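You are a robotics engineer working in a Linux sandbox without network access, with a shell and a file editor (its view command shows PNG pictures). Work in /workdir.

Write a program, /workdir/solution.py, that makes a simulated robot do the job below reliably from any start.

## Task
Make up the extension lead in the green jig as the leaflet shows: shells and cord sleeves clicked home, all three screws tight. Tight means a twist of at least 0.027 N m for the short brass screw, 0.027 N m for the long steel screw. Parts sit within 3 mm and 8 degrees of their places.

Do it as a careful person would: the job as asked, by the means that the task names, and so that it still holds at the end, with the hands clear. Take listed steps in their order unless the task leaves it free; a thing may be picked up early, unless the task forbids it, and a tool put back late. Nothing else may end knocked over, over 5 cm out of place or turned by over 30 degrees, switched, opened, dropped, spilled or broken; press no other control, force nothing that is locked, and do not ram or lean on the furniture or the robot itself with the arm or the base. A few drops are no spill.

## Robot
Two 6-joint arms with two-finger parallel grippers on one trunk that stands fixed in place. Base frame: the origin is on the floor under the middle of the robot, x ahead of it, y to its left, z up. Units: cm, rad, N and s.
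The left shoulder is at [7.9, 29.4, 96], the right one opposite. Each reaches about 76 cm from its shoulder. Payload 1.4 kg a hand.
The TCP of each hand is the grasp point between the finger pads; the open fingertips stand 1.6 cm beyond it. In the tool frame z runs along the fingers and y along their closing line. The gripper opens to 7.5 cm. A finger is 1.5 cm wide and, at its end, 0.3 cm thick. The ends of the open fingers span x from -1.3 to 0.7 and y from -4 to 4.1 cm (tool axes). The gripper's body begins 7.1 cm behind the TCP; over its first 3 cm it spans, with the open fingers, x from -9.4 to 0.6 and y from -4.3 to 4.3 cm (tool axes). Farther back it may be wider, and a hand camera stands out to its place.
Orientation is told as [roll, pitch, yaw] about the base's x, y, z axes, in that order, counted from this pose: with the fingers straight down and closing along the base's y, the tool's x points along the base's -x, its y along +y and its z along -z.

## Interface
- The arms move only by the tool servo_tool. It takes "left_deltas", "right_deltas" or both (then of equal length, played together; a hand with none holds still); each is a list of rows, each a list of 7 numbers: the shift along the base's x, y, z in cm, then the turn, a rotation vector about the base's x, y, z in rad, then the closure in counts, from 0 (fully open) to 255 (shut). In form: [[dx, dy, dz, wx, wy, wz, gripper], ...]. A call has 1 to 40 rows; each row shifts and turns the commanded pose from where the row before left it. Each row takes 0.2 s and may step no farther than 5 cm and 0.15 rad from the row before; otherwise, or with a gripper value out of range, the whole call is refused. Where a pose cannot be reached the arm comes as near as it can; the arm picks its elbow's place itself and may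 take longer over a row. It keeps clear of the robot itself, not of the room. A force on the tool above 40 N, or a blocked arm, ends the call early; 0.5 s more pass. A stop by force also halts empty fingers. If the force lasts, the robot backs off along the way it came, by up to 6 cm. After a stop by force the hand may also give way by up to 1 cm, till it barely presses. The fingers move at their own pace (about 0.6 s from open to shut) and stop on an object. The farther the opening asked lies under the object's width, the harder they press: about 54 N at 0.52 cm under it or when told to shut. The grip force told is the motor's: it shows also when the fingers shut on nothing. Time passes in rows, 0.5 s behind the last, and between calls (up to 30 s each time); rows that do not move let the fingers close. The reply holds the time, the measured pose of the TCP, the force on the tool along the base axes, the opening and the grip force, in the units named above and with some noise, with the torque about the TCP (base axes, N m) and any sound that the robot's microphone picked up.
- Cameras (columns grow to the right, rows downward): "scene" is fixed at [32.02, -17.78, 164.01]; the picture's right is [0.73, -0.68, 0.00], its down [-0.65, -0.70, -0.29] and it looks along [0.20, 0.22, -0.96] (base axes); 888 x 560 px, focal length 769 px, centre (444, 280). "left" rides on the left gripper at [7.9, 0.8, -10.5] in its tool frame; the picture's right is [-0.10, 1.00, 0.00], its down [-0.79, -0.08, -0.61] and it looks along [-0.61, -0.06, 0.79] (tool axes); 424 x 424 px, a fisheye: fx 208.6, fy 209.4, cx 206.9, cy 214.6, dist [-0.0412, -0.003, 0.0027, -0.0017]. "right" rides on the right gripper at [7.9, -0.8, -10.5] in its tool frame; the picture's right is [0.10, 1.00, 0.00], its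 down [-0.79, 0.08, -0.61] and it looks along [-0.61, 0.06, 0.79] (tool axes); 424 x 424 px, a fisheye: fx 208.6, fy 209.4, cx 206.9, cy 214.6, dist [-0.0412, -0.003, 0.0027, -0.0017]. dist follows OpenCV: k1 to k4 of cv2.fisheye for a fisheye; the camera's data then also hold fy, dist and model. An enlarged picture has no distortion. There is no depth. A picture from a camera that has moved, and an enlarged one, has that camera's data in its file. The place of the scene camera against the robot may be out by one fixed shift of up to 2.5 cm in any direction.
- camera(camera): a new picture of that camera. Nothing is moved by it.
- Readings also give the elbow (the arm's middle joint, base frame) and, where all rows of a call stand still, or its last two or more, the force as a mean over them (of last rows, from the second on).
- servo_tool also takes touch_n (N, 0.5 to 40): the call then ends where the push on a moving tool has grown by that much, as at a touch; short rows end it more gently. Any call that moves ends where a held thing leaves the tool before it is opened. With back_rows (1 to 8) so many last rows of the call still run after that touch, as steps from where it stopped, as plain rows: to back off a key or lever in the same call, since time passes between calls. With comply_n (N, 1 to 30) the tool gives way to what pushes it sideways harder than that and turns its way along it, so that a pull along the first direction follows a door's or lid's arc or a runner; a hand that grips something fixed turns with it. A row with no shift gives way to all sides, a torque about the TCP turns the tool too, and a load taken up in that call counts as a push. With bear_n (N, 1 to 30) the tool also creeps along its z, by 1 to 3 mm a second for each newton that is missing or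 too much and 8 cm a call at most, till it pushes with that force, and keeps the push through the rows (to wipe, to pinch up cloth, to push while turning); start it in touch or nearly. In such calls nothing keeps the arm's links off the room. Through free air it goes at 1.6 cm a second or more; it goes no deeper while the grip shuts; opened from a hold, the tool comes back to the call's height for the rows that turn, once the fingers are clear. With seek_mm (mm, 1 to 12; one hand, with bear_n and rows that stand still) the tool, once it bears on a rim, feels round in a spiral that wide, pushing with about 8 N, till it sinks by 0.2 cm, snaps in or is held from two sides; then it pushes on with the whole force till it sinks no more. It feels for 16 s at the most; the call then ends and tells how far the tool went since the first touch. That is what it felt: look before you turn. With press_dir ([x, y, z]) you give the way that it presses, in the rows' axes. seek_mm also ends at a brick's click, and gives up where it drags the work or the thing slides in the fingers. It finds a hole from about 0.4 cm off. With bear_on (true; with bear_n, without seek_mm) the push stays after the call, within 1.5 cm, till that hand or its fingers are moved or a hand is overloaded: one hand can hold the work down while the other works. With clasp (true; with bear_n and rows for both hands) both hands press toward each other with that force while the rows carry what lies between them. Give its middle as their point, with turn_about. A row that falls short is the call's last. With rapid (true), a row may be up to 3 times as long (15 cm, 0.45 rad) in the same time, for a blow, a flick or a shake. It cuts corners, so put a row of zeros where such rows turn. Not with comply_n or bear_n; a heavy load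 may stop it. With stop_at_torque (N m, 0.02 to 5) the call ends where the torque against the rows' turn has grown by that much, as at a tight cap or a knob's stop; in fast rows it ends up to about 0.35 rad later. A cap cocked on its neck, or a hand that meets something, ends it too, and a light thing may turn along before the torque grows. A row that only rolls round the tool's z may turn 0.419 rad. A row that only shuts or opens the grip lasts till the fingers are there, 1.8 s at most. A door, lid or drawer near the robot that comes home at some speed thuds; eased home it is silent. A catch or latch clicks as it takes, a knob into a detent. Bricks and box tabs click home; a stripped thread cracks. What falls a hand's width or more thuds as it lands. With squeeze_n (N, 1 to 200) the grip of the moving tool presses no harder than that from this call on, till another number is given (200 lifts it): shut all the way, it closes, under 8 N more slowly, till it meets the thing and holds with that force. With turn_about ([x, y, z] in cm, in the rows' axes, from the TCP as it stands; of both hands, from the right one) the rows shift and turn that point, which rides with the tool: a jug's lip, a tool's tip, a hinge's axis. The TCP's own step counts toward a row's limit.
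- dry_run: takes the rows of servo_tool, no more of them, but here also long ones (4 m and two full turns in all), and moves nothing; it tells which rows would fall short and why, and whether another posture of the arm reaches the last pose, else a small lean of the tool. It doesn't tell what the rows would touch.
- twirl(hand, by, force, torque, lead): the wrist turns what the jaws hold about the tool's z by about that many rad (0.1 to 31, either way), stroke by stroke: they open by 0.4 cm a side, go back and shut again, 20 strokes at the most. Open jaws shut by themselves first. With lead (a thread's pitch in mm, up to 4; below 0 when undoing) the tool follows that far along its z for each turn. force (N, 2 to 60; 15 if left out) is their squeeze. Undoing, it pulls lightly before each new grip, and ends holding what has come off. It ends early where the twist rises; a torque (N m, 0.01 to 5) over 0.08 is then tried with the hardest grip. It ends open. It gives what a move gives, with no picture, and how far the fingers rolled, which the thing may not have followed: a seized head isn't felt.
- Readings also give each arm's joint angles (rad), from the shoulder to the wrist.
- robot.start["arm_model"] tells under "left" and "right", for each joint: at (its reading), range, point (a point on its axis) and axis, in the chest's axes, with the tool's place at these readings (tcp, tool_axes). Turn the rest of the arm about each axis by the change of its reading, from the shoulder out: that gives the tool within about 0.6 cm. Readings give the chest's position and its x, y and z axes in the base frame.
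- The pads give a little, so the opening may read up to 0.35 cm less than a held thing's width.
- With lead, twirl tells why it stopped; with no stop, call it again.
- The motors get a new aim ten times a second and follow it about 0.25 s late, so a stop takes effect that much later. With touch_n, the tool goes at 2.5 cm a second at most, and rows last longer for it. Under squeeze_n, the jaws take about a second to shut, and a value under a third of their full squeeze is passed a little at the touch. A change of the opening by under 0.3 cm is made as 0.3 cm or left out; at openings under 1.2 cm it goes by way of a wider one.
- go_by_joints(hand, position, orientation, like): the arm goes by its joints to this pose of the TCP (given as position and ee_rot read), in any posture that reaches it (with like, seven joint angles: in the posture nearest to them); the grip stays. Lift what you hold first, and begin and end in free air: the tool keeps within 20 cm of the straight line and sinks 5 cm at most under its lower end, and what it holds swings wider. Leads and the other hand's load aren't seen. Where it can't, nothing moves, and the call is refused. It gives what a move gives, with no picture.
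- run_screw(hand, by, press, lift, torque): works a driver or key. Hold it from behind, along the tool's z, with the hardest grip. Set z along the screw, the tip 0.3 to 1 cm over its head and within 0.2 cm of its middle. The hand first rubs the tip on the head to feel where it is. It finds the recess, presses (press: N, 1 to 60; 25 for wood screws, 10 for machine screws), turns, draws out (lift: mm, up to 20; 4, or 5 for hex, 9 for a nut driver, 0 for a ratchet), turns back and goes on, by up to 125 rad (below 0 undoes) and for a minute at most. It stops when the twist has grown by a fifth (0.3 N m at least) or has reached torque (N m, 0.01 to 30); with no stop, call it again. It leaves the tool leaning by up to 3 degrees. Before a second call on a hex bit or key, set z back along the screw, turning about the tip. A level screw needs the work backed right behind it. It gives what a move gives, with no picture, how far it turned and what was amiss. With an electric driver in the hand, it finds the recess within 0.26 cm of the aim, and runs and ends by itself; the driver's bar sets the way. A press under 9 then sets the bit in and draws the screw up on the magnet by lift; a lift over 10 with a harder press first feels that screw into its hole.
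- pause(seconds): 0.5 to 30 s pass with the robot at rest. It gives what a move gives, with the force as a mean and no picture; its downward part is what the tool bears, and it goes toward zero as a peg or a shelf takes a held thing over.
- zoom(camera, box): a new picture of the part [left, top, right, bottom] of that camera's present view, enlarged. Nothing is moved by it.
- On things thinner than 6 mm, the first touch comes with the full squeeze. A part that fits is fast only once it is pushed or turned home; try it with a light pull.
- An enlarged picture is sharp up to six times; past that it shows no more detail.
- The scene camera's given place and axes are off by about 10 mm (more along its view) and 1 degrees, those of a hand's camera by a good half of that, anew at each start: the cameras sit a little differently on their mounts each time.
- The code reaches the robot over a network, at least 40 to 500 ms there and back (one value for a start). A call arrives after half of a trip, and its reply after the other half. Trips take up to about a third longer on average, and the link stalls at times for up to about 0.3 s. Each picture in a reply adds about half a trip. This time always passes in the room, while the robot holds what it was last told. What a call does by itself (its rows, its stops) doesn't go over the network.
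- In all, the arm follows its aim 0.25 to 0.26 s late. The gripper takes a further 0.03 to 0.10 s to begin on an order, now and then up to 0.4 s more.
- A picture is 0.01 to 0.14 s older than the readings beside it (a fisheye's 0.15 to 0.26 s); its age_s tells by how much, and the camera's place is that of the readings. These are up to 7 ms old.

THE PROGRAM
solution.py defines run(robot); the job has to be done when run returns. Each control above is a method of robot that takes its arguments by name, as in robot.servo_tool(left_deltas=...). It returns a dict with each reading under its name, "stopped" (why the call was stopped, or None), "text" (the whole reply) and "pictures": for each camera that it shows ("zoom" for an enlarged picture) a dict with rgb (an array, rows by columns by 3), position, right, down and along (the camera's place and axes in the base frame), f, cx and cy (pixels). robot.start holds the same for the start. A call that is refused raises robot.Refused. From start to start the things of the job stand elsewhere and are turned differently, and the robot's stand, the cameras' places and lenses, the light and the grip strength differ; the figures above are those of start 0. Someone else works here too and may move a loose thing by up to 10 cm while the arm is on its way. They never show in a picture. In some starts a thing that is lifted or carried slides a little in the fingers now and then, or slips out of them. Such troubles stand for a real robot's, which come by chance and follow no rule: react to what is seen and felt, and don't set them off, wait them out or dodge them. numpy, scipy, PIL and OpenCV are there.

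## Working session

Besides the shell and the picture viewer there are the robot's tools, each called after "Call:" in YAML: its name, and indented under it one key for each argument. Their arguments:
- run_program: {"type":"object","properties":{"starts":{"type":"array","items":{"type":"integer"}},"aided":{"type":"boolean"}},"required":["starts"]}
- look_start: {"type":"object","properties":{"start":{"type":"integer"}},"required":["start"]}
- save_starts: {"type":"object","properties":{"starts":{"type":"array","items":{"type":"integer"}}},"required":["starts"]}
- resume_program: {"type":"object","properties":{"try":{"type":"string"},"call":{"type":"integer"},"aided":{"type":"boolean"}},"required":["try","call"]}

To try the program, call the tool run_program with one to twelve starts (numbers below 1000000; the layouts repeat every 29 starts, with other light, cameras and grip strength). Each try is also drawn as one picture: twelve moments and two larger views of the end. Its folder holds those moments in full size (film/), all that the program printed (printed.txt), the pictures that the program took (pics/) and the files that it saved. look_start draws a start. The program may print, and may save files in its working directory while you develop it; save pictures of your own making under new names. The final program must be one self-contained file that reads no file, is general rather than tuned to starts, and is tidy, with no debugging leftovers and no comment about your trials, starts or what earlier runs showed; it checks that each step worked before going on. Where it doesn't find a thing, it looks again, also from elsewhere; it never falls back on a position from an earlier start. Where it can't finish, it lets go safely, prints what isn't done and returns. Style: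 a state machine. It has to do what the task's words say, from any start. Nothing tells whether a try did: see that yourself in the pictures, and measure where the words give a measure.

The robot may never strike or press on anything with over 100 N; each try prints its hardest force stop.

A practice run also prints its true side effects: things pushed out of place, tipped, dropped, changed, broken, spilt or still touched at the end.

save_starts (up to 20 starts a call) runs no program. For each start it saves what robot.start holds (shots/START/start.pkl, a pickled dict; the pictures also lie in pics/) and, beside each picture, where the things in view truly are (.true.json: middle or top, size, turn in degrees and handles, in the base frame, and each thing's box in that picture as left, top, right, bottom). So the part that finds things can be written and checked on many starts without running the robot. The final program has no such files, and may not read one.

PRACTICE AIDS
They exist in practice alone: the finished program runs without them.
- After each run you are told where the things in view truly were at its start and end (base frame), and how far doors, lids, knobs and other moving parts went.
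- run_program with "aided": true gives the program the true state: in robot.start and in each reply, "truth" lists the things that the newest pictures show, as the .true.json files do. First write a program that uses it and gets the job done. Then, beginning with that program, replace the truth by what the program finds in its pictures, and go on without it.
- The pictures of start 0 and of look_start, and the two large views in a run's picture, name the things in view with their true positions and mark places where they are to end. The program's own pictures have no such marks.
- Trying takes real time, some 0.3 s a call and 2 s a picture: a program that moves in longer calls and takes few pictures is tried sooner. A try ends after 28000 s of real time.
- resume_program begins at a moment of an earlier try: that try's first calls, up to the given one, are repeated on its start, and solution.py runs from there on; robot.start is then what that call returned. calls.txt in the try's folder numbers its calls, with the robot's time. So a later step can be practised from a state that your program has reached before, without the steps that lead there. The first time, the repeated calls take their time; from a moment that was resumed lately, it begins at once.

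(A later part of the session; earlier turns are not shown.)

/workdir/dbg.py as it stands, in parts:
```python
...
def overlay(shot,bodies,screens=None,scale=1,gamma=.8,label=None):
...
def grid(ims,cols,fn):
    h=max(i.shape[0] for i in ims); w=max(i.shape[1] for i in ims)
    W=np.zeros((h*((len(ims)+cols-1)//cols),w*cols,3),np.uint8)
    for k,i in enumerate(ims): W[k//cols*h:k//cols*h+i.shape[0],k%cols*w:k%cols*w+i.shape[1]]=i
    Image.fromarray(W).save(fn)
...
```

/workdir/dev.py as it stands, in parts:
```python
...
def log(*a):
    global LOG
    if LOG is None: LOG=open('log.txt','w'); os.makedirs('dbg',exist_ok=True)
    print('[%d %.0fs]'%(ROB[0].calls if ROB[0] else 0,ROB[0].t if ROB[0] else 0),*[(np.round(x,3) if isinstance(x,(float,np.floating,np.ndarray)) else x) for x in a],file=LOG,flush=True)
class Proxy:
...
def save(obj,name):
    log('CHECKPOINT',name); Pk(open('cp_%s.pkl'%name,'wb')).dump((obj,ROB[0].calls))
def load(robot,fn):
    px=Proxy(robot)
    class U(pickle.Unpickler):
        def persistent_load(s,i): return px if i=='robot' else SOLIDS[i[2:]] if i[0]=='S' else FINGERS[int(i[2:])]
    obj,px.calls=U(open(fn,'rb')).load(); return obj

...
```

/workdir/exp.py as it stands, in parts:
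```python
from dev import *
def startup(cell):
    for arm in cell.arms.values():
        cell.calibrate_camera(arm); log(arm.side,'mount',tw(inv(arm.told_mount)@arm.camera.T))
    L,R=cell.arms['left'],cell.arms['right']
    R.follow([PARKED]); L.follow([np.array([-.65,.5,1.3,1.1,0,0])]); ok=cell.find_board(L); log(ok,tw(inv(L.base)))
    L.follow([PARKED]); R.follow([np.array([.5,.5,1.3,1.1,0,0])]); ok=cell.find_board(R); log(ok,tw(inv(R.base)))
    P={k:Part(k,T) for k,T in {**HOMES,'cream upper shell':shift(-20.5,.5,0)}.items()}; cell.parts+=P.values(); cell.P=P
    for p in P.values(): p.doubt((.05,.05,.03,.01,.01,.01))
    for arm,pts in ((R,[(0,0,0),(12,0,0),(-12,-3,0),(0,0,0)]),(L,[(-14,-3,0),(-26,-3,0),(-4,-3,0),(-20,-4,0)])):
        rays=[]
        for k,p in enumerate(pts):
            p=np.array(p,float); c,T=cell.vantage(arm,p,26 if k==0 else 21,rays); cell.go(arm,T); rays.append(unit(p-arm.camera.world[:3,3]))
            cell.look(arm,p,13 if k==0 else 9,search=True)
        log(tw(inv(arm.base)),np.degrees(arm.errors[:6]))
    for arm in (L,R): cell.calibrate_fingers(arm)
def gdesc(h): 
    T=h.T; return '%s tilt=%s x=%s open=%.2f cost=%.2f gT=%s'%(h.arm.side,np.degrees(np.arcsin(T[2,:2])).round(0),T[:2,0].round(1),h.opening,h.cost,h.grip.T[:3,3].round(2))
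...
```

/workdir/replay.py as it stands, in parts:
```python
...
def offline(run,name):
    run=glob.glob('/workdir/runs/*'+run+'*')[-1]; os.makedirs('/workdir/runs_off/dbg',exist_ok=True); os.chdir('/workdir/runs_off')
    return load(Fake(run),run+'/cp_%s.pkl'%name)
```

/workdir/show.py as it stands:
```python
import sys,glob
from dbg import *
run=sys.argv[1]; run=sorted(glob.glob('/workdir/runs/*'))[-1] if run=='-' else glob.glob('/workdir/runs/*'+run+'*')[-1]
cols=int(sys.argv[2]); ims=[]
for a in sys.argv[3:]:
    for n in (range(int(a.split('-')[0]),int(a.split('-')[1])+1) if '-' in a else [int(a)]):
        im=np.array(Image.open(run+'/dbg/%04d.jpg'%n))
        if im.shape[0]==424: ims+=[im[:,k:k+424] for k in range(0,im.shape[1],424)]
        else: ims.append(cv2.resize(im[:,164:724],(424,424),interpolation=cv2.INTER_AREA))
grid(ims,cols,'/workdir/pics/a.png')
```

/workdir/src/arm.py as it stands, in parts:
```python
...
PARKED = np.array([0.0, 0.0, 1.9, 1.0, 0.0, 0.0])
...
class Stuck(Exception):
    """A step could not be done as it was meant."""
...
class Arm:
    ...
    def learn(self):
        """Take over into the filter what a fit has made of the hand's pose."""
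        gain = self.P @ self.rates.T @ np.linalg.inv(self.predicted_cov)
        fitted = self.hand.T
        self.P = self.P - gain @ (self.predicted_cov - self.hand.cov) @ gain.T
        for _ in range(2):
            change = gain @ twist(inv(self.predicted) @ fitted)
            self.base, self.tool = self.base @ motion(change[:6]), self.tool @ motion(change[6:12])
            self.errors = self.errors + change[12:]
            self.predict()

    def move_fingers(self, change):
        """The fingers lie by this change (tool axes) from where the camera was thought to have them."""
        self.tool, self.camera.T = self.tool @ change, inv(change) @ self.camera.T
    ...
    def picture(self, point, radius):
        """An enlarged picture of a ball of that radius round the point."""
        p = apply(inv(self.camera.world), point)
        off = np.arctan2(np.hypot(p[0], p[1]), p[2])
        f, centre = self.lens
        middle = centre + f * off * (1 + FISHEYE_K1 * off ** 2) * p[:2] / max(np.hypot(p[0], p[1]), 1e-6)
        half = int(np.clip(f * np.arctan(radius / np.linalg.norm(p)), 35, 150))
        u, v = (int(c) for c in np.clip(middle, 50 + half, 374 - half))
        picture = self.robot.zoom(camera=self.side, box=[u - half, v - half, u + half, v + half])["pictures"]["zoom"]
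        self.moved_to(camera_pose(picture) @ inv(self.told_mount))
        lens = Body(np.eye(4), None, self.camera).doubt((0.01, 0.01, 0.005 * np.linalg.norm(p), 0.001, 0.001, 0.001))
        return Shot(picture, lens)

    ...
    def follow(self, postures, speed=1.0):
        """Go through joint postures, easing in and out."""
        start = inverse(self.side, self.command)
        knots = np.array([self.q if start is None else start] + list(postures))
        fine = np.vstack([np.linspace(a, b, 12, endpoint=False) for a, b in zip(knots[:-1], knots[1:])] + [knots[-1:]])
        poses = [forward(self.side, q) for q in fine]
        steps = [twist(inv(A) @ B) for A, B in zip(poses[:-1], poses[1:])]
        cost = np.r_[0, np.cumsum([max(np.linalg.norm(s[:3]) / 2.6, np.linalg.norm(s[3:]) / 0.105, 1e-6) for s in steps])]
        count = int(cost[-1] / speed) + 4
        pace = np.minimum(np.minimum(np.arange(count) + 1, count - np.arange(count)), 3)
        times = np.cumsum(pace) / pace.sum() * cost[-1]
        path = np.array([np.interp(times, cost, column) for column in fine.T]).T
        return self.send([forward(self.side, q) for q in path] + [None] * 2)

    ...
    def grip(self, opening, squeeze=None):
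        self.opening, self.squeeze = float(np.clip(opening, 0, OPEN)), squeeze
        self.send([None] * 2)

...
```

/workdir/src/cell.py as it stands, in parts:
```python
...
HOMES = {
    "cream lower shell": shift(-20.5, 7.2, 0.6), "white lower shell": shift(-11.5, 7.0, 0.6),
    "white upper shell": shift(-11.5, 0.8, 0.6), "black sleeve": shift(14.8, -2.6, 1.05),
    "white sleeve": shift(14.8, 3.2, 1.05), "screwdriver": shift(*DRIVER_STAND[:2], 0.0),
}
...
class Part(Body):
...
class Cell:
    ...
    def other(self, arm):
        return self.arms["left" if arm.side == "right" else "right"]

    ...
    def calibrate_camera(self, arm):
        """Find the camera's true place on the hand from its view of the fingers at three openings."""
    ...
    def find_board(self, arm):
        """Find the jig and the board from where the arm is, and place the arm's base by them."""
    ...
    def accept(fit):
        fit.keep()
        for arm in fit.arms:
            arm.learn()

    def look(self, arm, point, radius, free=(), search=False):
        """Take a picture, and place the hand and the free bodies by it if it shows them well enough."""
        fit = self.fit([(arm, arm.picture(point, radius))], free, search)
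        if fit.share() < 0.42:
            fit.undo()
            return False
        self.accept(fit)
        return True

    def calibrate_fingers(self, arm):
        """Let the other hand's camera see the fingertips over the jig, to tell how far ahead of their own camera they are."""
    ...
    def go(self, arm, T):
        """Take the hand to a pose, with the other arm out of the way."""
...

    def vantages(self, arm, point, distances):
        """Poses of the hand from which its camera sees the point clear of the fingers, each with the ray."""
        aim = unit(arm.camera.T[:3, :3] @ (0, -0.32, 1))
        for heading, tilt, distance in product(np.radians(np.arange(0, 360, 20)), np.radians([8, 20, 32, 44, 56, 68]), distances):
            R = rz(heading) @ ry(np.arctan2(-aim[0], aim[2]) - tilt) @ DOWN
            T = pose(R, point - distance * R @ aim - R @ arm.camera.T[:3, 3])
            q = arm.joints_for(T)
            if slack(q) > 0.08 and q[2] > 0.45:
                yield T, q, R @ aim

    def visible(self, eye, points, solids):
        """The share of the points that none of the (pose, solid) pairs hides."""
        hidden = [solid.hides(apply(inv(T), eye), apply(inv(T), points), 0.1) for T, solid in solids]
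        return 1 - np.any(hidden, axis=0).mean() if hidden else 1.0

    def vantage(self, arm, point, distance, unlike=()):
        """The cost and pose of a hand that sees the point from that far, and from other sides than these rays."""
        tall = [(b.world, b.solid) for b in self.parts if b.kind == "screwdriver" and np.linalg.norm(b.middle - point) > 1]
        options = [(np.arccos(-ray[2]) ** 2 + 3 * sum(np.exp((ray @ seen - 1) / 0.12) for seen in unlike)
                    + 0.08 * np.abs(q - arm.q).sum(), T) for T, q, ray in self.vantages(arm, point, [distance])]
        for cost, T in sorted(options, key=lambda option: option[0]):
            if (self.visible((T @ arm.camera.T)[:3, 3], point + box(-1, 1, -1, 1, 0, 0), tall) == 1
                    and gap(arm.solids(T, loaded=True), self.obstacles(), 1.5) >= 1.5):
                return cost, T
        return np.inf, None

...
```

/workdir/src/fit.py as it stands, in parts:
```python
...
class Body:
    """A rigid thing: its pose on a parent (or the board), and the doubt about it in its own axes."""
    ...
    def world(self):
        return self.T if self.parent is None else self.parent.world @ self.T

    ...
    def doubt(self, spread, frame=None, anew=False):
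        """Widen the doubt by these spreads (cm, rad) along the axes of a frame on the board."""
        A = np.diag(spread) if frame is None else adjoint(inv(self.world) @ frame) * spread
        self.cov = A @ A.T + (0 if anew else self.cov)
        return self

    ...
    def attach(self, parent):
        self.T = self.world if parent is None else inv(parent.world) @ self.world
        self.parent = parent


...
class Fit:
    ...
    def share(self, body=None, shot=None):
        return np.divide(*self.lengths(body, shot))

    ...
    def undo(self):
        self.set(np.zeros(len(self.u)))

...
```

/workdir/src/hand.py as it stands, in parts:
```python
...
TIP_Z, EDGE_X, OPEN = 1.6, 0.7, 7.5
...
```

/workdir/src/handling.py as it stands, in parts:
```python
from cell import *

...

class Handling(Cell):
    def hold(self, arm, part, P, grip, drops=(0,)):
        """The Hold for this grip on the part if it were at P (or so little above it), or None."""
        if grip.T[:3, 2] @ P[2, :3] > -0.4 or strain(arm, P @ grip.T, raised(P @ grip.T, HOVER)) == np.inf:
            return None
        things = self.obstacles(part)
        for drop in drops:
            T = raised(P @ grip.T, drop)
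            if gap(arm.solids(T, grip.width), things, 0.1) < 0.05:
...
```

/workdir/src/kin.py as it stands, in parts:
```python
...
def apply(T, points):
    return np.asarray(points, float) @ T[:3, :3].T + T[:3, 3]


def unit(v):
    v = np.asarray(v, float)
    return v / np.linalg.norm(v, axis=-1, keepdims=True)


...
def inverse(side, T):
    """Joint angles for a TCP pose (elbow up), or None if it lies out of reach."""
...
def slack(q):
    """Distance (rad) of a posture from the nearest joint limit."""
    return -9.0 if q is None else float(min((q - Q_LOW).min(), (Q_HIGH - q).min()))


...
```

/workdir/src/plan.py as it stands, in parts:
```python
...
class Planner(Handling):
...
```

```bash
cd /workdir
python3 - <<'EOF'
s=open('src/arm.py').read()
s=s.replace("np.clip(middle, 50 + half, 374 - half)","np.clip(middle, 25 + half, 399 - half)")
open('src/arm.py','w').write(s)
s=open('src/cell.py').read()
s=s.replace("def vantages(self, arm, point, distances):","def vantages(self, arm, point, distances, above=0.32):")
s=s.replace("aim = unit(arm.camera.T[:3, :3] @ (0, -0.32, 1))","aim = unit(arm.camera.T[:3, :3] @ (0, -above, 1))")
s=s.replace("def vantage(self, arm, point, distance, unlike=()):","def vantage(self, arm, point, distance, unlike=(), above=0.32):")
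s=s.replace("self.vantages(arm, point, [distance])]","self.vantages(arm, point, [distance], above)]")
open('src/cell.py','w').write(s)
s=open('src/handling.py').read()
s=s.replace("from cell import *","from search import *").replace("class Handling(Cell):","class Handling(Finder):")
open('src/handling.py','w').write(s)
EOF
cat > src/search.py <<'EOF'
from cell import *

# ---------------------------------------------------------------- getting to know the work place

SEEKING = ((0.55, 0.5, 1.3, 1.1), (0.3, 0.5, 1.3, 1.1), (0.8, 0.5, 1.3, 1.1), (0.55, 0.2, 1.4, 1.1), (0.55, 0.7, 1.0, 1.0),
           (0.1, 0.3, 1.3, 1.0), (0.9, 0.3, 1.3, 1.0))
TILE, TILE_RADIUS = 8.0, 7.3
TILES = np.array([(x, y, 0) for x in np.arange(-52, 29, TILE) for y in np.arange(-18, 15, TILE)])


class Finder(Cell):
    def register(self, arm):
        """Calibrate the hand's camera and find the board with it."""
        if not any(self.calibrate_camera(arm) for _ in range(2)):
            arm.camera.T = arm.told_mount
            arm.camera.doubt((0.3, 0.3, 0.5, 0.008, 0.008, 0.008), anew=True)
        for turn, *rest in SEEKING:
            arm.follow([np.array([-SIDES[arm.side] * turn - 0.1 * (arm.side == "left"), *rest, 0, 0])])
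            if self.find_board(arm):
                return
        raise Stuck("the %s camera does not find the jig" % arm.side)

    def learn_arm(self, arm, points):
        """Look at places on the board from several sides, so that the filter learns the arm's offsets."""
        rays = []
        for point in np.array(points, float):
            far = not rays
            _, T = self.vantage(arm, point, 26 if far else 21, rays)
            if T is not None:
                self.go(arm, T)
                rays.append(unit(point - arm.camera.world[:3, 3]))
                self.look(arm, point, 13 if far else 9, search=True)

    def still(self, arm, point, radius):
        """A picture that keeps its place when the hand moves on, with what of the hands could stand in its way."""
        shot = arm.picture(point, radius)
        shot.camera.attach(None)
        shot.camera.doubt((0.06, 0.06, 0.08, 0.002, 0.002, 0.002))
        shot.hands = [Body(b.world, b.solid) for each in self.arms.values() for b in each.bodies if b is not arm.housing]
        return shot

    def scan(self, tiles):
        """A picture from above of each of these places."""
        shots, left = [], list(tiles)
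        while left:
            first = min(left, key=lambda tile: tile[0])
            middle = np.mean([tile for tile in left if np.abs(tile - first).max() < 2.1 * TILE and tile[0] < first[0] + 1.1 * TILE], axis=0)
            views = [(*self.vantage(arm, point, distance, above=0.5), arm) for arm in self.arms.values() if arm.held is None
                     for point, distance in ((middle, 29), (first, 24))]
            views = [(cost + k % 2, T, arm) for k, (cost, T, arm) in enumerate(views) if T is not None]
            if not views:
                left = [tile for tile in left if tile is not first]
                continue
            _, T, arm = min(views, key=lambda view: view[0])
            arm.grip(OPEN)
            self.go(arm, T)
            self.look(arm, np.clip(middle, (-27, -4, 0), (27, 4, 0)), 14)
            eye, rest = arm.camera.world[:3, 3], []
            hands = [(b.world, b.solid) for b in arm.fingers + self.other(arm).bodies]
            for tile in left:
                p = unit(apply(inv(arm.camera.world), tile))
                good = p[2] > 0.78 and unit(eye - tile)[2] > 0.8 and self.visible(eye, tile + box(-4.5, 4.5, -4.5, 4.5, 0, 0), hands) == 1
                if good or tile is first:
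                    shots.append((tile, self.still(arm, tile, TILE_RADIUS)))
                else:
                    rest.append(tile)
            left = rest
        return shots
EOF
python3 - <<'EOF'
s=open('/workdir/exp.py').read()
a=s.index('def startup'); b=s.index('def gdesc')
s=s[:a]+'''def startup(cell,fingers=True):
    L,R=cell.arms['left'],cell.arms['right']
    R.follow([PARKED]); cell.register(L); L.follow([PARKED]); cell.register(R)
    P={k:Part(k,T) for k,T in HOMES.items()}; cell.parts+=P.values(); cell.P=P
    for p in P.values(): p.doubt((.05,.05,.03,.01,.01,.01))
    cell.learn_arm(R,[(0,0,0),(12,0,0),(-12,-3,0),(0,0,0)]); cell.learn_arm(L,[(-14,-3,0),(-26,-3,0),(-4,-3,0),(-20,-4,0)])
    for arm in (L,R): log(tw(inv(arm.base)),np.degrees(arm.errors[:6]))
    if fingers:
        for arm in (L,R): cell.calibrate_fingers(arm)
'''+s[b:]
open('/workdir/exp.py','w').write(s)
EOF
cat > solution.py <<'EOF'
import sys; sys.path.insert(0,'/workdir')
from exp import *
def run(robot):
    cell=Planner(Proxy(robot)); startup(cell); log('real',time.time()-T0)
    cell.shots=cell.scan([t for t in TILES if -45<t[0]<0 and -11<t[1]<7]); log('real',time.time()-T0)
    save(cell,'scan')
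EOF
```

```text
(no output)
```

Call:
run_program:
  starts: [2,5]

```text
start 2: the program ran to its end; ended at 162 s after 87 calls; force stops 0; side effects: none; picture: runs/028_start2/film.png
truly, at the start (base frame, cm): brass prong middle [36.1, 15.5, 72.2], turned 44.0 degrees; brass contact rail middle [44.7, 16.8, 73.5], turned 109.0 degrees; brass prong middle [36.5, 11.7, 72.3], turned 6.0 degrees; brass contact rail middle [40.3, 18.5, 74.3], turned -90.0 degrees; white lower shell middle [55.8, 9.5, 74.0], turned -90.0 degrees; cream lower shell middle [56.0, 18.5, 74.0], turned -90.0 degrees; white upper shell middle [49.6, 9.5, 74.0], turned -90.0 degrees; cream upper shell middle [49.3, 18.5, 73.6], turned -90.0 degrees; white cord sleeve middle [52.0, -16.1, 74.0], turned -90.0 degrees; black cord sleeve middle [46.2, -16.6, 74.0], turned -90.0 degrees; long steel screw middle [39.2, 29.2, 73.2], turned 80.0 degrees; long steel screw middle [49.7, 31.8, 72.2], turned 99.0 degrees; green jig middle [48.8, -2.0, 74.4], turned -90.0 degrees; lead work board middle [48.8, -5.0, 74.6], turned -90.0 degrees; extension cord middle [43.2, 58.2, 67.3]; short grey cord middle [48.8, -29.6, 73.3]
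truly, at the end (base frame, cm): brass prong middle [36.1, 15.5, 72.2], turned 44.0 degrees; brass contact rail middle [44.7, 16.8, 73.5], turned 109.0 degrees; brass prong middle [36.5, 11.7, 72.3], turned 6.0 degrees; brass contact rail middle [40.3, 18.5, 74.3], turned -90.0 degrees; white lower shell middle [55.8, 9.5, 74.0], turned -90.0 degrees; cream lower shell middle [56.0, 18.5, 74.0], turned -90.0 degrees; white upper shell middle [49.6, 9.5, 74.0], turned -90.0 degrees; cream upper shell middle [49.3, 18.5, 73.6], turned -90.0 degrees; white cord sleeve middle [52.0, -16.1, 74.0], turned -90.0 degrees; black cord sleeve middle [46.2, -16.6, 74.0], turned -90.0 degrees; long steel screw middle [39.2, 29.2, 73.2], turned 80.0 degrees; long steel screw middle [49.7, 31.8, 72.2], turned 99.0 degrees; yellow flat screwdriver middle [55.1, 26.8, 79.7], turned -90.0 degrees; green jig middle [48.8, -2.0, 74.4], turned -90.0 degrees; white plug middle [69.7, 20.0, 73.7], turned 85.0 degrees; orange tester screwdriver middle [63.0, 30.1, 72.6], turned -12.0 degrees

start 5: the program ran to its end; ended at 176 s after 93 calls; force stops 0; side effects: none; picture: runs/028_start5/film.png
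truly, at the start (base frame, cm): brass prong middle [46.1, -2.4, 73.3], turned -117.0 degrees; brass contact rail middle [48.5, 17.8, 73.1], turned 52.0 degrees; brass prong middle [41.4, 0.1, 72.3], turned -32.0 degrees; brass contact rail middle [42.0, 12.6, 72.2], turned 85.0 degrees; white lower shell middle [60.8, -5.5, 74.0], turned -90.0 degrees; cream lower shell middle [61.0, 3.5, 74.0], turned -90.0 degrees; white upper shell middle [54.6, -5.5, 74.0], turned -90.0 degrees; cream upper shell middle [54.3, 3.5, 73.6], turned -90.0 degrees; white cord sleeve middle [57.0, -31.1, 74.0], turned -90.0 degrees; black cord sleeve middle [51.2, -31.6, 74.0], turned -90.0 degrees; long steel screw middle [50.0, 0.5, 73.2], turned -172.0 degrees; pliers handle middle [59.7, 54.4, 81.0], turned to 0.0 degrees (shut 0.0, open 36.0); green jig middle [53.8, -17.0, 74.4], turned -90.0 degrees; steel pliers middle [60.2, 53.2, 80.9], turned -90.0 degrees; lead work board middle [53.8, -20.0, 74.6], turned -90.0 degrees; extension cord middle [48.2, 43.2, 67.3]
truly, at the end (base frame, cm): brass prong middle [46.1, -2.4, 73.3], turned -117.0 degrees; brass contact rail middle [48.5, 17.8, 73.1], turned 52.0 degrees; brass prong middle [41.4, 0.1, 72.3], turned -32.0 degrees; brass contact rail middle [42.0, 12.6, 72.2], turned 85.0 degrees; white lower shell middle [60.8, -5.5, 74.0], turned -90.0 degrees; cream lower shell middle [61.0, 3.5, 74.0], turned -90.0 degrees; white upper shell middle [54.6, -5.5, 74.0], turned -90.0 degrees; cream upper shell middle [54.3, 3.5, 73.6], turned -90.0 degrees; white cord sleeve middle [57.0, -31.1, 74.0], turned -90.0 degrees; black cord sleeve middle [51.2, -31.6, 74.0], turned -90.0 degrees; long steel screw middle [50.0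, 0.5, 73.2], turned -172.0 degrees; green jig middle [53.8, -17.0, 74.4], turned -90.0 degrees; lead work board middle [53.8, -20.0, 74.6], turned -90.0 degrees; extension lead leaflet middle [77.5, -20.8, 84.4], turned -90.0 degrees; yellow flat screwdriver middle [60.1, 11.8, 79.7], turned -90.0 degrees; white plug middle [74.7, 5.0, 73.7], turned 85.0 degrees
truly, parts that move: pliers handle turns from 0 (shut) to 36 (open) degrees: 0 at the start, 0 to 0 on the way, 0 at the end
```

```bash
cd /workdir; for d in runs/028*; do echo $d; cut -c1-130 $d/log.txt; done
```

```text
runs/028_start2
[7 8s] camera #1 l 0.56/0.45/0.61 u2=1 f:0.35/462 f:0.77/442 f:0.41/543 f:0.48/556 f:0.52/365 f:0.71/335 | h:0.10,0.27,0.29,-0.1,0
[11 14s] board #2 l 0.63 u2=0 jig:0.62/373 | h:-0.45,0.47,0.25,1.1,1.0,-0.1
[18 26s] camera #3 r 0.66/0.48/0.67 u2=3 f:0.67/413 f:0.66/435 f:0.53/517 f:0.43/513 f:0.71/314 f:0.64/334 | h:0.00,-0.58,0.21,-0.
[22 30s] board #4 r 0.58 u2=0 jig:0.68/685 | h:-0.09,0.44,0.47,1.0,0.2,0.3
[24 42s] look #5 r 0.67 u2=2 jig:0.68/1124 | h:0.16,-0.11,0.10,-0.2,-0.4,-0.3
[26 52s] look #6 r 0.61 u2=2 jig:0.55/739 | h:0.01,0.08,0.03,0.3,-0.4,-0.0
[28 57s] look #7 r 0.54 u2=10 jig:0.63/686 | h:0.16,-0.30,0.33,0.3,0.7,-0.2
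[30 63s] look #8 r 0.64 u2=20 jig:0.65/1816 | h:0.14,-0.00,-0.01,-0.7,0.0,0.3
[33 74s] look #9 l 0.70 u2=1 jig:0.77/808 | h:0.25,-0.47,0.13,-0.0,-0.7,-0.1
[35 84s] look #10 l 0.62 u2=6  | h:-0.44,-0.01,-0.02,-0.3,0.1,0.1
[37 89s] look #11 l 0.59 u2=3 jig:0.66/1388 | h:0.25,0.02,0.01,0.2,0.1,0.1
[39 95s] look #12 l 0.66 u2=12 jig:0.83/61 | h:0.34,-0.09,-0.04,0.1,0.1,-0.1
[39 95s] [ 47.85  -2.45  73.71  -0.37  -0.09 -90.26] [ 0.001 -0.96   0.799  1.076 -0.524  2.337]
[39 95s] [ 48.92  -1.97  72.47   0.12   0.43 -89.92] [ 0.041  0.566  0.073 -0.61  -0.773 -0.418]
[42 102s] look #13 l 0.67 u2=10 jig:0.70/1497 | h:0.17,0.17,0.21,-0.1,-0.0,0.0
[42 102s] spotter 1.873
[45 106s] look #14 r 0.52/0.71 u2=6 jig:0.58/3223 f:0.71/205 f:0.50/385 | h:0.05,0.02,-0.06,0.0,0.0,0.0 h:0.06,-0.09,-0.04,0.1,-0.
[49 119s] look #15 r 0.62 u2=4 jig:0.66/1601 | h:-0.15,-0.06,0.02,0.0,-0.1,0.1
[49 119s] spotter 1.902
[53 125s] look #16 l 0.66/0.62 u2=12 jig:0.66/3411 f:0.67/397 f:0.77/219 | h:0.05,-0.04,-0.06,0.0,0.0,0.0 h:-0.03,-0.08,-0.02,-0.2
[53 125s] real 84.457
[56 132s] look #17 l 0.58 u2=12 jig:0.19/188 | h:-0.29,0.09,-0.08,-0.2,-0.4,0.1
[65 137s] look #18 l 0.56 u2=7 jig:0.16/144 | h:-0.22,0.09,0.01,-0.0,-0.2,0.1
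[71 148s] look #19 l 0.61 u2=3 jig:0.19/66 | h:0.03,0.05,0.06,-0.1,0.1,-0.1
[79 154s] look #20 l 0.68 u2=3 jig:0.61/869 | h:0.13,-0.04,0.04,0.1,-0.0,-0.1
[86 161s] look #21 l 0.64 u2=5 jig:0.54/635 | h:-0.01,-0.14,0.05,0.2,0.2,0.1
[87 161s] real 122.315
[87 161s] CHECKPOINT scan
runs/028_start5
[7 7s] camera #1 l 0.56/0.39/0.69 u2=5 f:0.58/463 f:0.54/461 f:0.37/556 f:0.42/564 f:0.79/370 f:0.58/352 | h:0.21,0.43,0.16,-0.4,-
[11 13s] board #2 l 0.55 u2=1 jig:0.56/549 | h:0.12,-0.34,-1.27,-0.6,1.4,-0.5
[18 25s] camera #3 r 0.69/0.49/0.74 u2=3 f:0.69/423 f:0.69/415 f:0.51/497 f:0.48/498 f:0.73/326 f:0.76/330 | h:0.07,-0.60,-0.26,-0
[22 30s] board #4 r 0.65 u2=1 jig:0.69/564 | h:1.33,-0.53,-0.44,-1.6,-2.3,-0.9
[24 40s] look #5 r 0.67 u2=5 jig:0.64/1137 | h:-0.30,0.60,0.30,0.6,-0.3,-0.0
[26 50s] look #6 r 0.64 u2=5 jig:0.62/935 | h:0.20,-0.03,-0.01,-0.5,-0.4,-0.1
[28 56s] look #7 r 0.61 u2=6 jig:0.59/730 | h:0.16,-0.07,0.04,0.2,0.4,0.2
[30 64s] look #8 r 0.70 u2=8 jig:0.71/1837 | h:0.01,-0.04,0.10,0.0,0.5,0.2
[33 75s] look #9 l 0.55 u2=1 jig:0.60/620 | h:-0.01,0.07,0.00,-0.0,0.3,-0.0
[35 82s] look #10 l 0.67 u2=4  | h:0.04,0.17,0.05,0.7,0.7,-0.0
[37 91s] look #11 l 0.60 u2=5 jig:0.62/1265 | h:0.19,-0.33,0.13,0.4,0.3,-0.1
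[39 96s] look #12 l 0.65 u2=8 jig:0.30/96 | h:-0.27,0.10,0.06,0.1,-0.0,0.0
[39 96s] [ 53.68 -16.93  72.58   0.08  -0.01 -89.86] [ 0.     0.607  0.454 -0.102  0.702  0.366]
[39 96s] [ 55.16 -16.35  72.73  -0.12  -0.08 -89.57] [ 0.03   0.384 -0.384 -3.015  1.855  1.697]
[42 104s] look #13 l 0.62 u2=9 jig:0.60/1668 | h:0.09,0.15,0.19,-0.3,-0.0,0.5
[42 104s] spotter 1.622
[45 108s] look #14 r 0.58/0.62 u2=8 jig:0.59/3528 f:0.74/166 f:0.70/332 | h:0.03,0.02,-0.07,0.0,0.0,0.0 h:-0.06,0.08,-0.09,0.3,-0.
[49 122s] look #15 r 0.66 u2=1 jig:0.68/1586 | h:-0.05,-0.05,0.01,0.1,-0.1,0.1
[49 122s] spotter 1.898
[53 128s] look #16 l 0.60/0.63 u2=9 jig:0.61/3417 f:0.68/386 f:0.76/196 | h:0.06,-0.04,-0.07,0.0,0.0,0.0 h:0.10,-0.01,-0.06,-0.2,-
[53 128s] real 89.344
[56 136s] look #17 l 0.53 u2=9 jig:0.56/452 | h:-0.11,0.17,-0.01,-0.5,-0.4,0.0
[66 142s] look #18 l 0.53 u2=10 jig:0.57/360 | h:-0.26,-0.11,-0.09,-0.0,0.1,0.2
[70 149s] look #19 l 0.61 u2=3 jig:0.64/346 | h:0.04,-0.09,-0.02,0.1,0.1,-0.2
[80 162s] look #20 r 0.67 u2=7 jig:0.66/699 | h:0.16,0.13,0.03,-0.2,0.3,-0.4
[84 166s] look #21 r 0.68 u2=2 jig:0.68/1133 | h:0.04,0.08,-0.01,-0.0,0.1,-0.1
[88 170s] look #22 r 0.66 u2=2 jig:0.67/971 | h:-0.00,0.07,-0.04,-0.0,0.0,-0.1
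[92 174s] look #23 r 0.18 u2=5 jig:0.20/1260 | h:0.10,0.13,0.08,-0.1,0.1,0.0
[93 174s] real 135.287
[93 174s] CHECKPOINT scan
```

```bash
cd /workdir; cat > t2.py <<'EOF'
from replay import *
cell=offline(sys.argv[1],'scan')
ims=[cv2.resize(s.rgb,(300,300),interpolation=cv2.INTER_AREA) for t,s in sorted(cell.shots,key=lambda a:(-a[0][1],a[0][0]))]
grid(ims,6,'/workdir/pics/a.png')
EOF
python3 t2.py 028_start2; cp pics/a.png pics/b.png; python3 show.py 028_start5 3 21-23
```

```text
(no output)
```

View /workdir/pics/b.png

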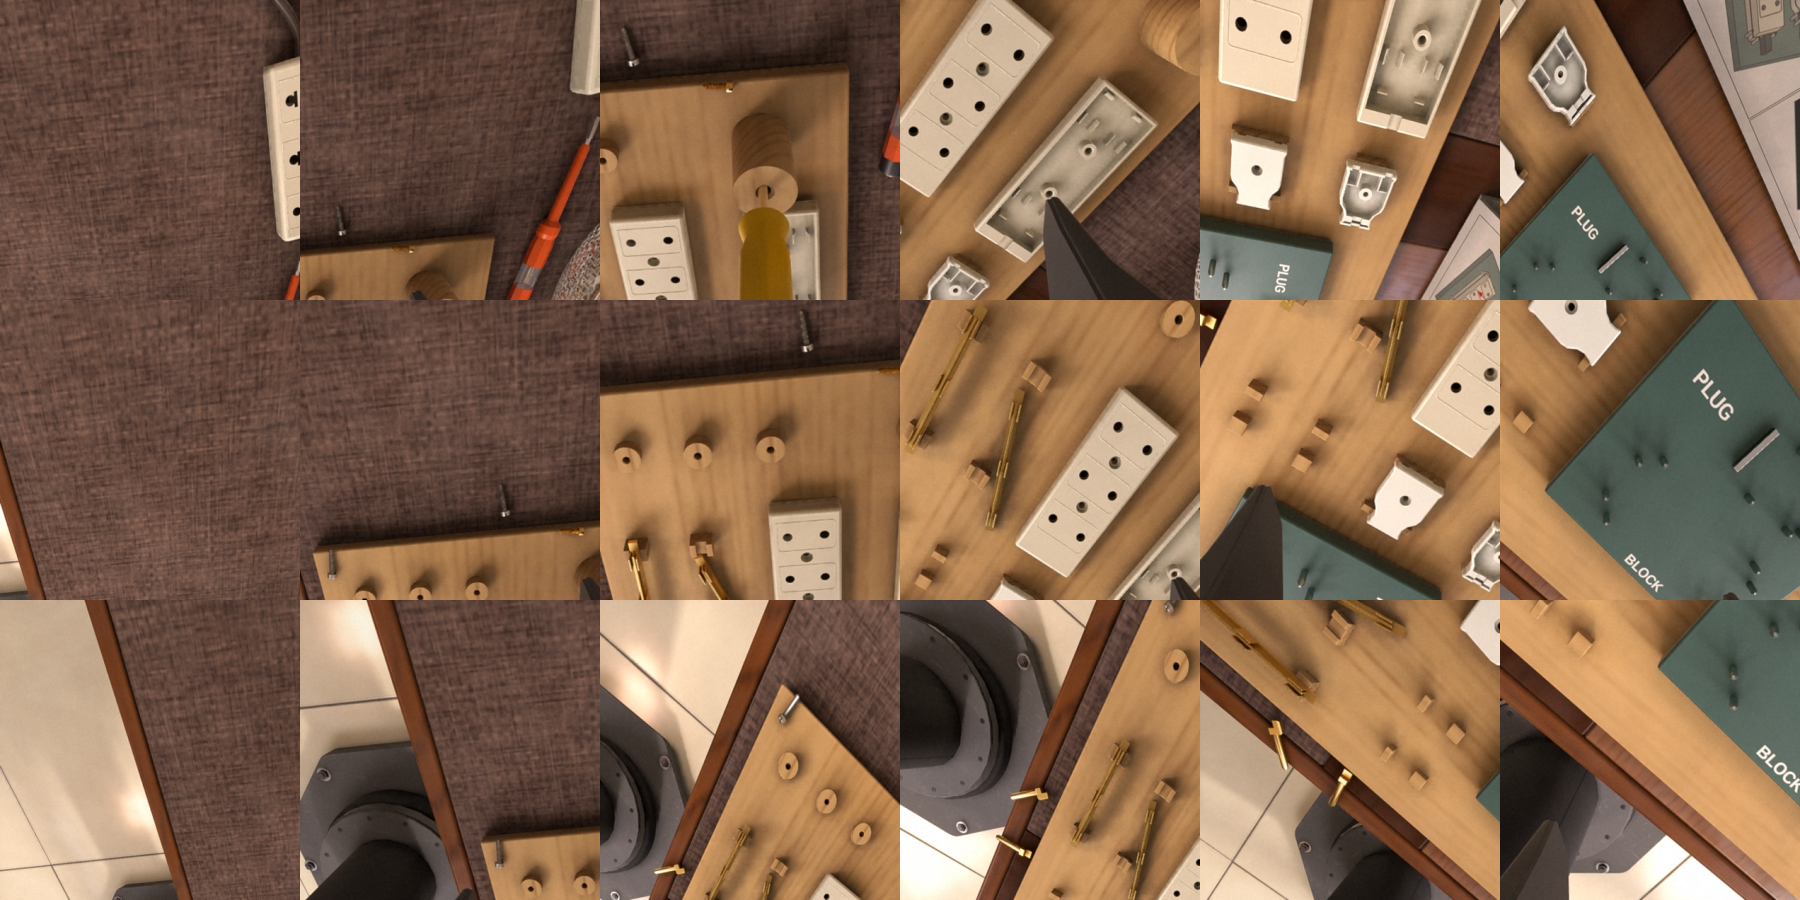

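View /workdir/pics/a.png

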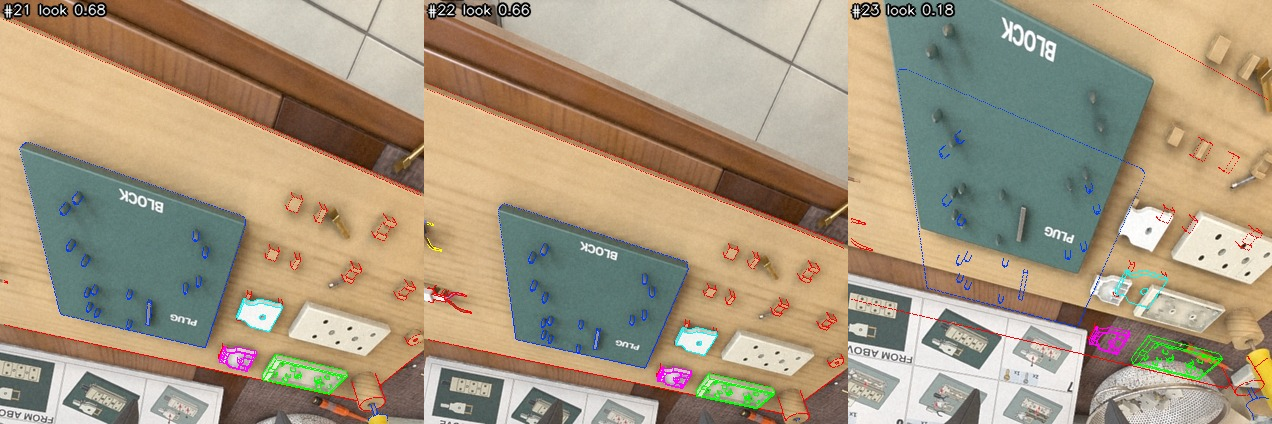

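```bash
cd /workdir; tail -5 runs/028_start5/trace.txt | cut -c1-220; python3 - <<'EOF'
from replay import *
f=sorted(glob.glob('/workdir/runs/028_start5/pics/*_zoom.json'))[-2]; d=json.load(open(f)); print(f,d)
cell=offline('028_start5','scan'); a=cell.arms['right']; print(a.q,inverse('right',a.command),inverse('right',a.read),a.reply['right_joint angles'],a.reply['text'][-400:])
EOF
```

```text
83 r n9  cmd   8.75  -2.15   1.35 | got   8.56  -2.08   1.46 | lag   0.05   0.00   0.43 | F  -0.5   0.4  -0.3 | qlag  -0.10  -0.80   0.47  -0.23   0.17   0.23 | at  -6.09  -2.45  16.13 w7.50  
86 r n2  cmd   0.00   0.00   0.00 | got  -0.01  -0.00   0.01 | lag   0.05   0.00   0.42 | F  -0.2   0.6  -0.2 | qlag  -0.10  -0.80   0.49  -0.25   0.17   0.23 | at  -6.16  -2.50  16.14 w7.50  
87 r n7  cmd   2.65  -2.72  -0.05 | got   2.68  -2.73   0.11 | lag   0.02   0.00   0.27 | F  -0.9   1.9   0.3 | qlag  -0.12  -0.82   0.80  -0.67   0.27   0.12 | at  -3.38  -5.13  16.27 w7.50  
90 r n2  cmd   0.00   0.00   0.00 | got   0.02  -0.00   0.00 | lag   0.02   0.00   0.27 | F  -0.6   1.3   0.3 | qlag  -0.12  -0.83   0.82  -0.69   0.30   0.23 | at  -3.44  -5.15  16.30 w7.50  
91 r n9  cmd  -0.05   7.94  -0.02 | got   0.06   7.43  -1.19 | lag  -0.10   0.51   1.43 | F  -0.4   1.1  -0.5 | qlag  -0.16  -4.17   5.16  -3.90   0.29   0.14 | at  -3.24   2.36  15.00 w7.50  
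/workdir/runs/028_start5/pics/113_zoom.json {'position': [45.59, -15.82, 97.15], 'right': [-0.2322, 0.9705, -0.0652], 'down': [0.5692, 0.1899, 0.8], 'along': [0.7887, 0.1486, -0.5964], 'f': 245.7, 'cx': 199.5, 'cy': 411.9, 'age_s': 0.212}
[ 0.325  1.116  0.463  1.298 -0.087 -0.167] [ 0.323  1.05   0.534  1.244 -0.083 -0.165] [ 0.325  1.116  0.463  1.298 -0.087 -0.167] [0.325, 1.127, 0.0, 0.435, 1.318, 1.658, 0.168] e: [4.8, 0.7, 0.6]
right_mean force: [1.11, 0.4, -0.47]
right_torque: [0.02, 0.08, -0.04]
right_grip_width: 7.5
right_grip_force: 0.0
right_joint angles: [0.325, 1.127, 0.0, 0.435, 1.318, 1.658, 0.168]
right_elbow: [30.51, -21.7, 107.3]
right joints allow a turn about the tool's z of: [1.92, -2.269]
chest position: [-0.0, 0.01, 95.99]
chest axes: [[1.0, 0.0, 0.0], [0.0, 1.0, 0.0], [0.0, 0.0, 1.0]]
```

```bash
cd /workdir; tail -4 runs/028_start5/calls.txt; python3 - <<'EOF'
from replay import *
for f in sorted(glob.glob('/workdir/runs/028_start5/pics/*_zoom.json'))[-2:]: print(json.load(open(f)))
cell=offline('028_start5','scan'); a=cell.arms['right']
t,s=cell.shots[-1]; grid([overlay(s,cell.things)],1,'/workdir/pics/a.png')
EOF
```

```text
90 171.9 s servo_tool
91 174.3 s servo_tool
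92 174.3 s zoom
93 175.9 s zoom
{'position': [45.59, -15.82, 97.15], 'right': [-0.2322, 0.9705, -0.0652], 'down': [0.5692, 0.1899, 0.8], 'along': [0.7887, 0.1486, -0.5964], 'f': 245.7, 'cx': 199.5, 'cy': 411.9, 'age_s': 0.212}
{'position': [45.58, -15.84, 97.02], 'right': [-0.232, 0.9706, -0.0655], 'down': [0.5703, 0.1903, 0.7991], 'along': [0.788, 0.148, -0.5977], 'f': 657.7, 'cx': 211.4, 'cy': 520.6, 'age_s': 0.216}
```

View /workdir/pics/a.png

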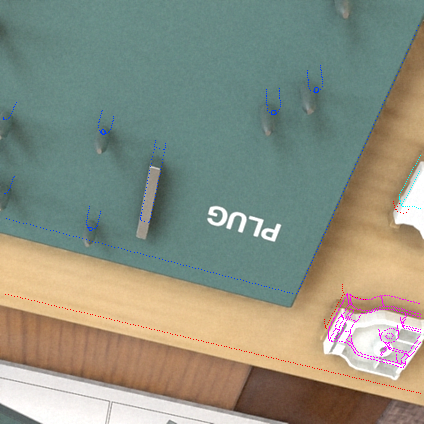

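```bash
cd /workdir; python3 - <<'EOF'
s=open('src/arm.py').read()
s=s.replace('''        cost = np.r_[0, np.cumsum([max(np.linalg.norm(s[:3]) / 2.6, np.linalg.norm(s[3:]) / 0.105, 1e-6) for s in steps])]
''','''        elbow = np.abs(np.diff(fine[:, 2])) / np.clip(0.2 * (fine[1:, 2] - FORE_BEND), 0.03, 0.16)
        cost = np.r_[0, np.cumsum([max(np.linalg.norm(s[:3]) / 2.6, np.linalg.norm(s[3:]) / 0.105, e, 1e-6) for s, e in zip(steps, elbow)])]
''')
open('src/arm.py','w').write(s)
s=open('src/cell.py').read()
s=s.replace("if slack(q) > 0.08 and q[2] > 0.45:","if slack(q) > 0.08 and q[2] > 0.65:")
s=s.replace('''        fit = self.fit([(arm, arm.picture(point, radius))], free, search)
        if fit.share() < 0.42:
            fit.undo()
            return False
        self.accept(fit)
        return True
''','''        for _ in range(2):
            fit = self.fit([(arm, arm.picture(point, radius))], free, search)
            if fit.share() > 0.42:
                self.accept(fit)
                return True
            fit.undo()
        return False
''')
open('src/cell.py','w').write(s)
EOF
```

```text
(no output)
```

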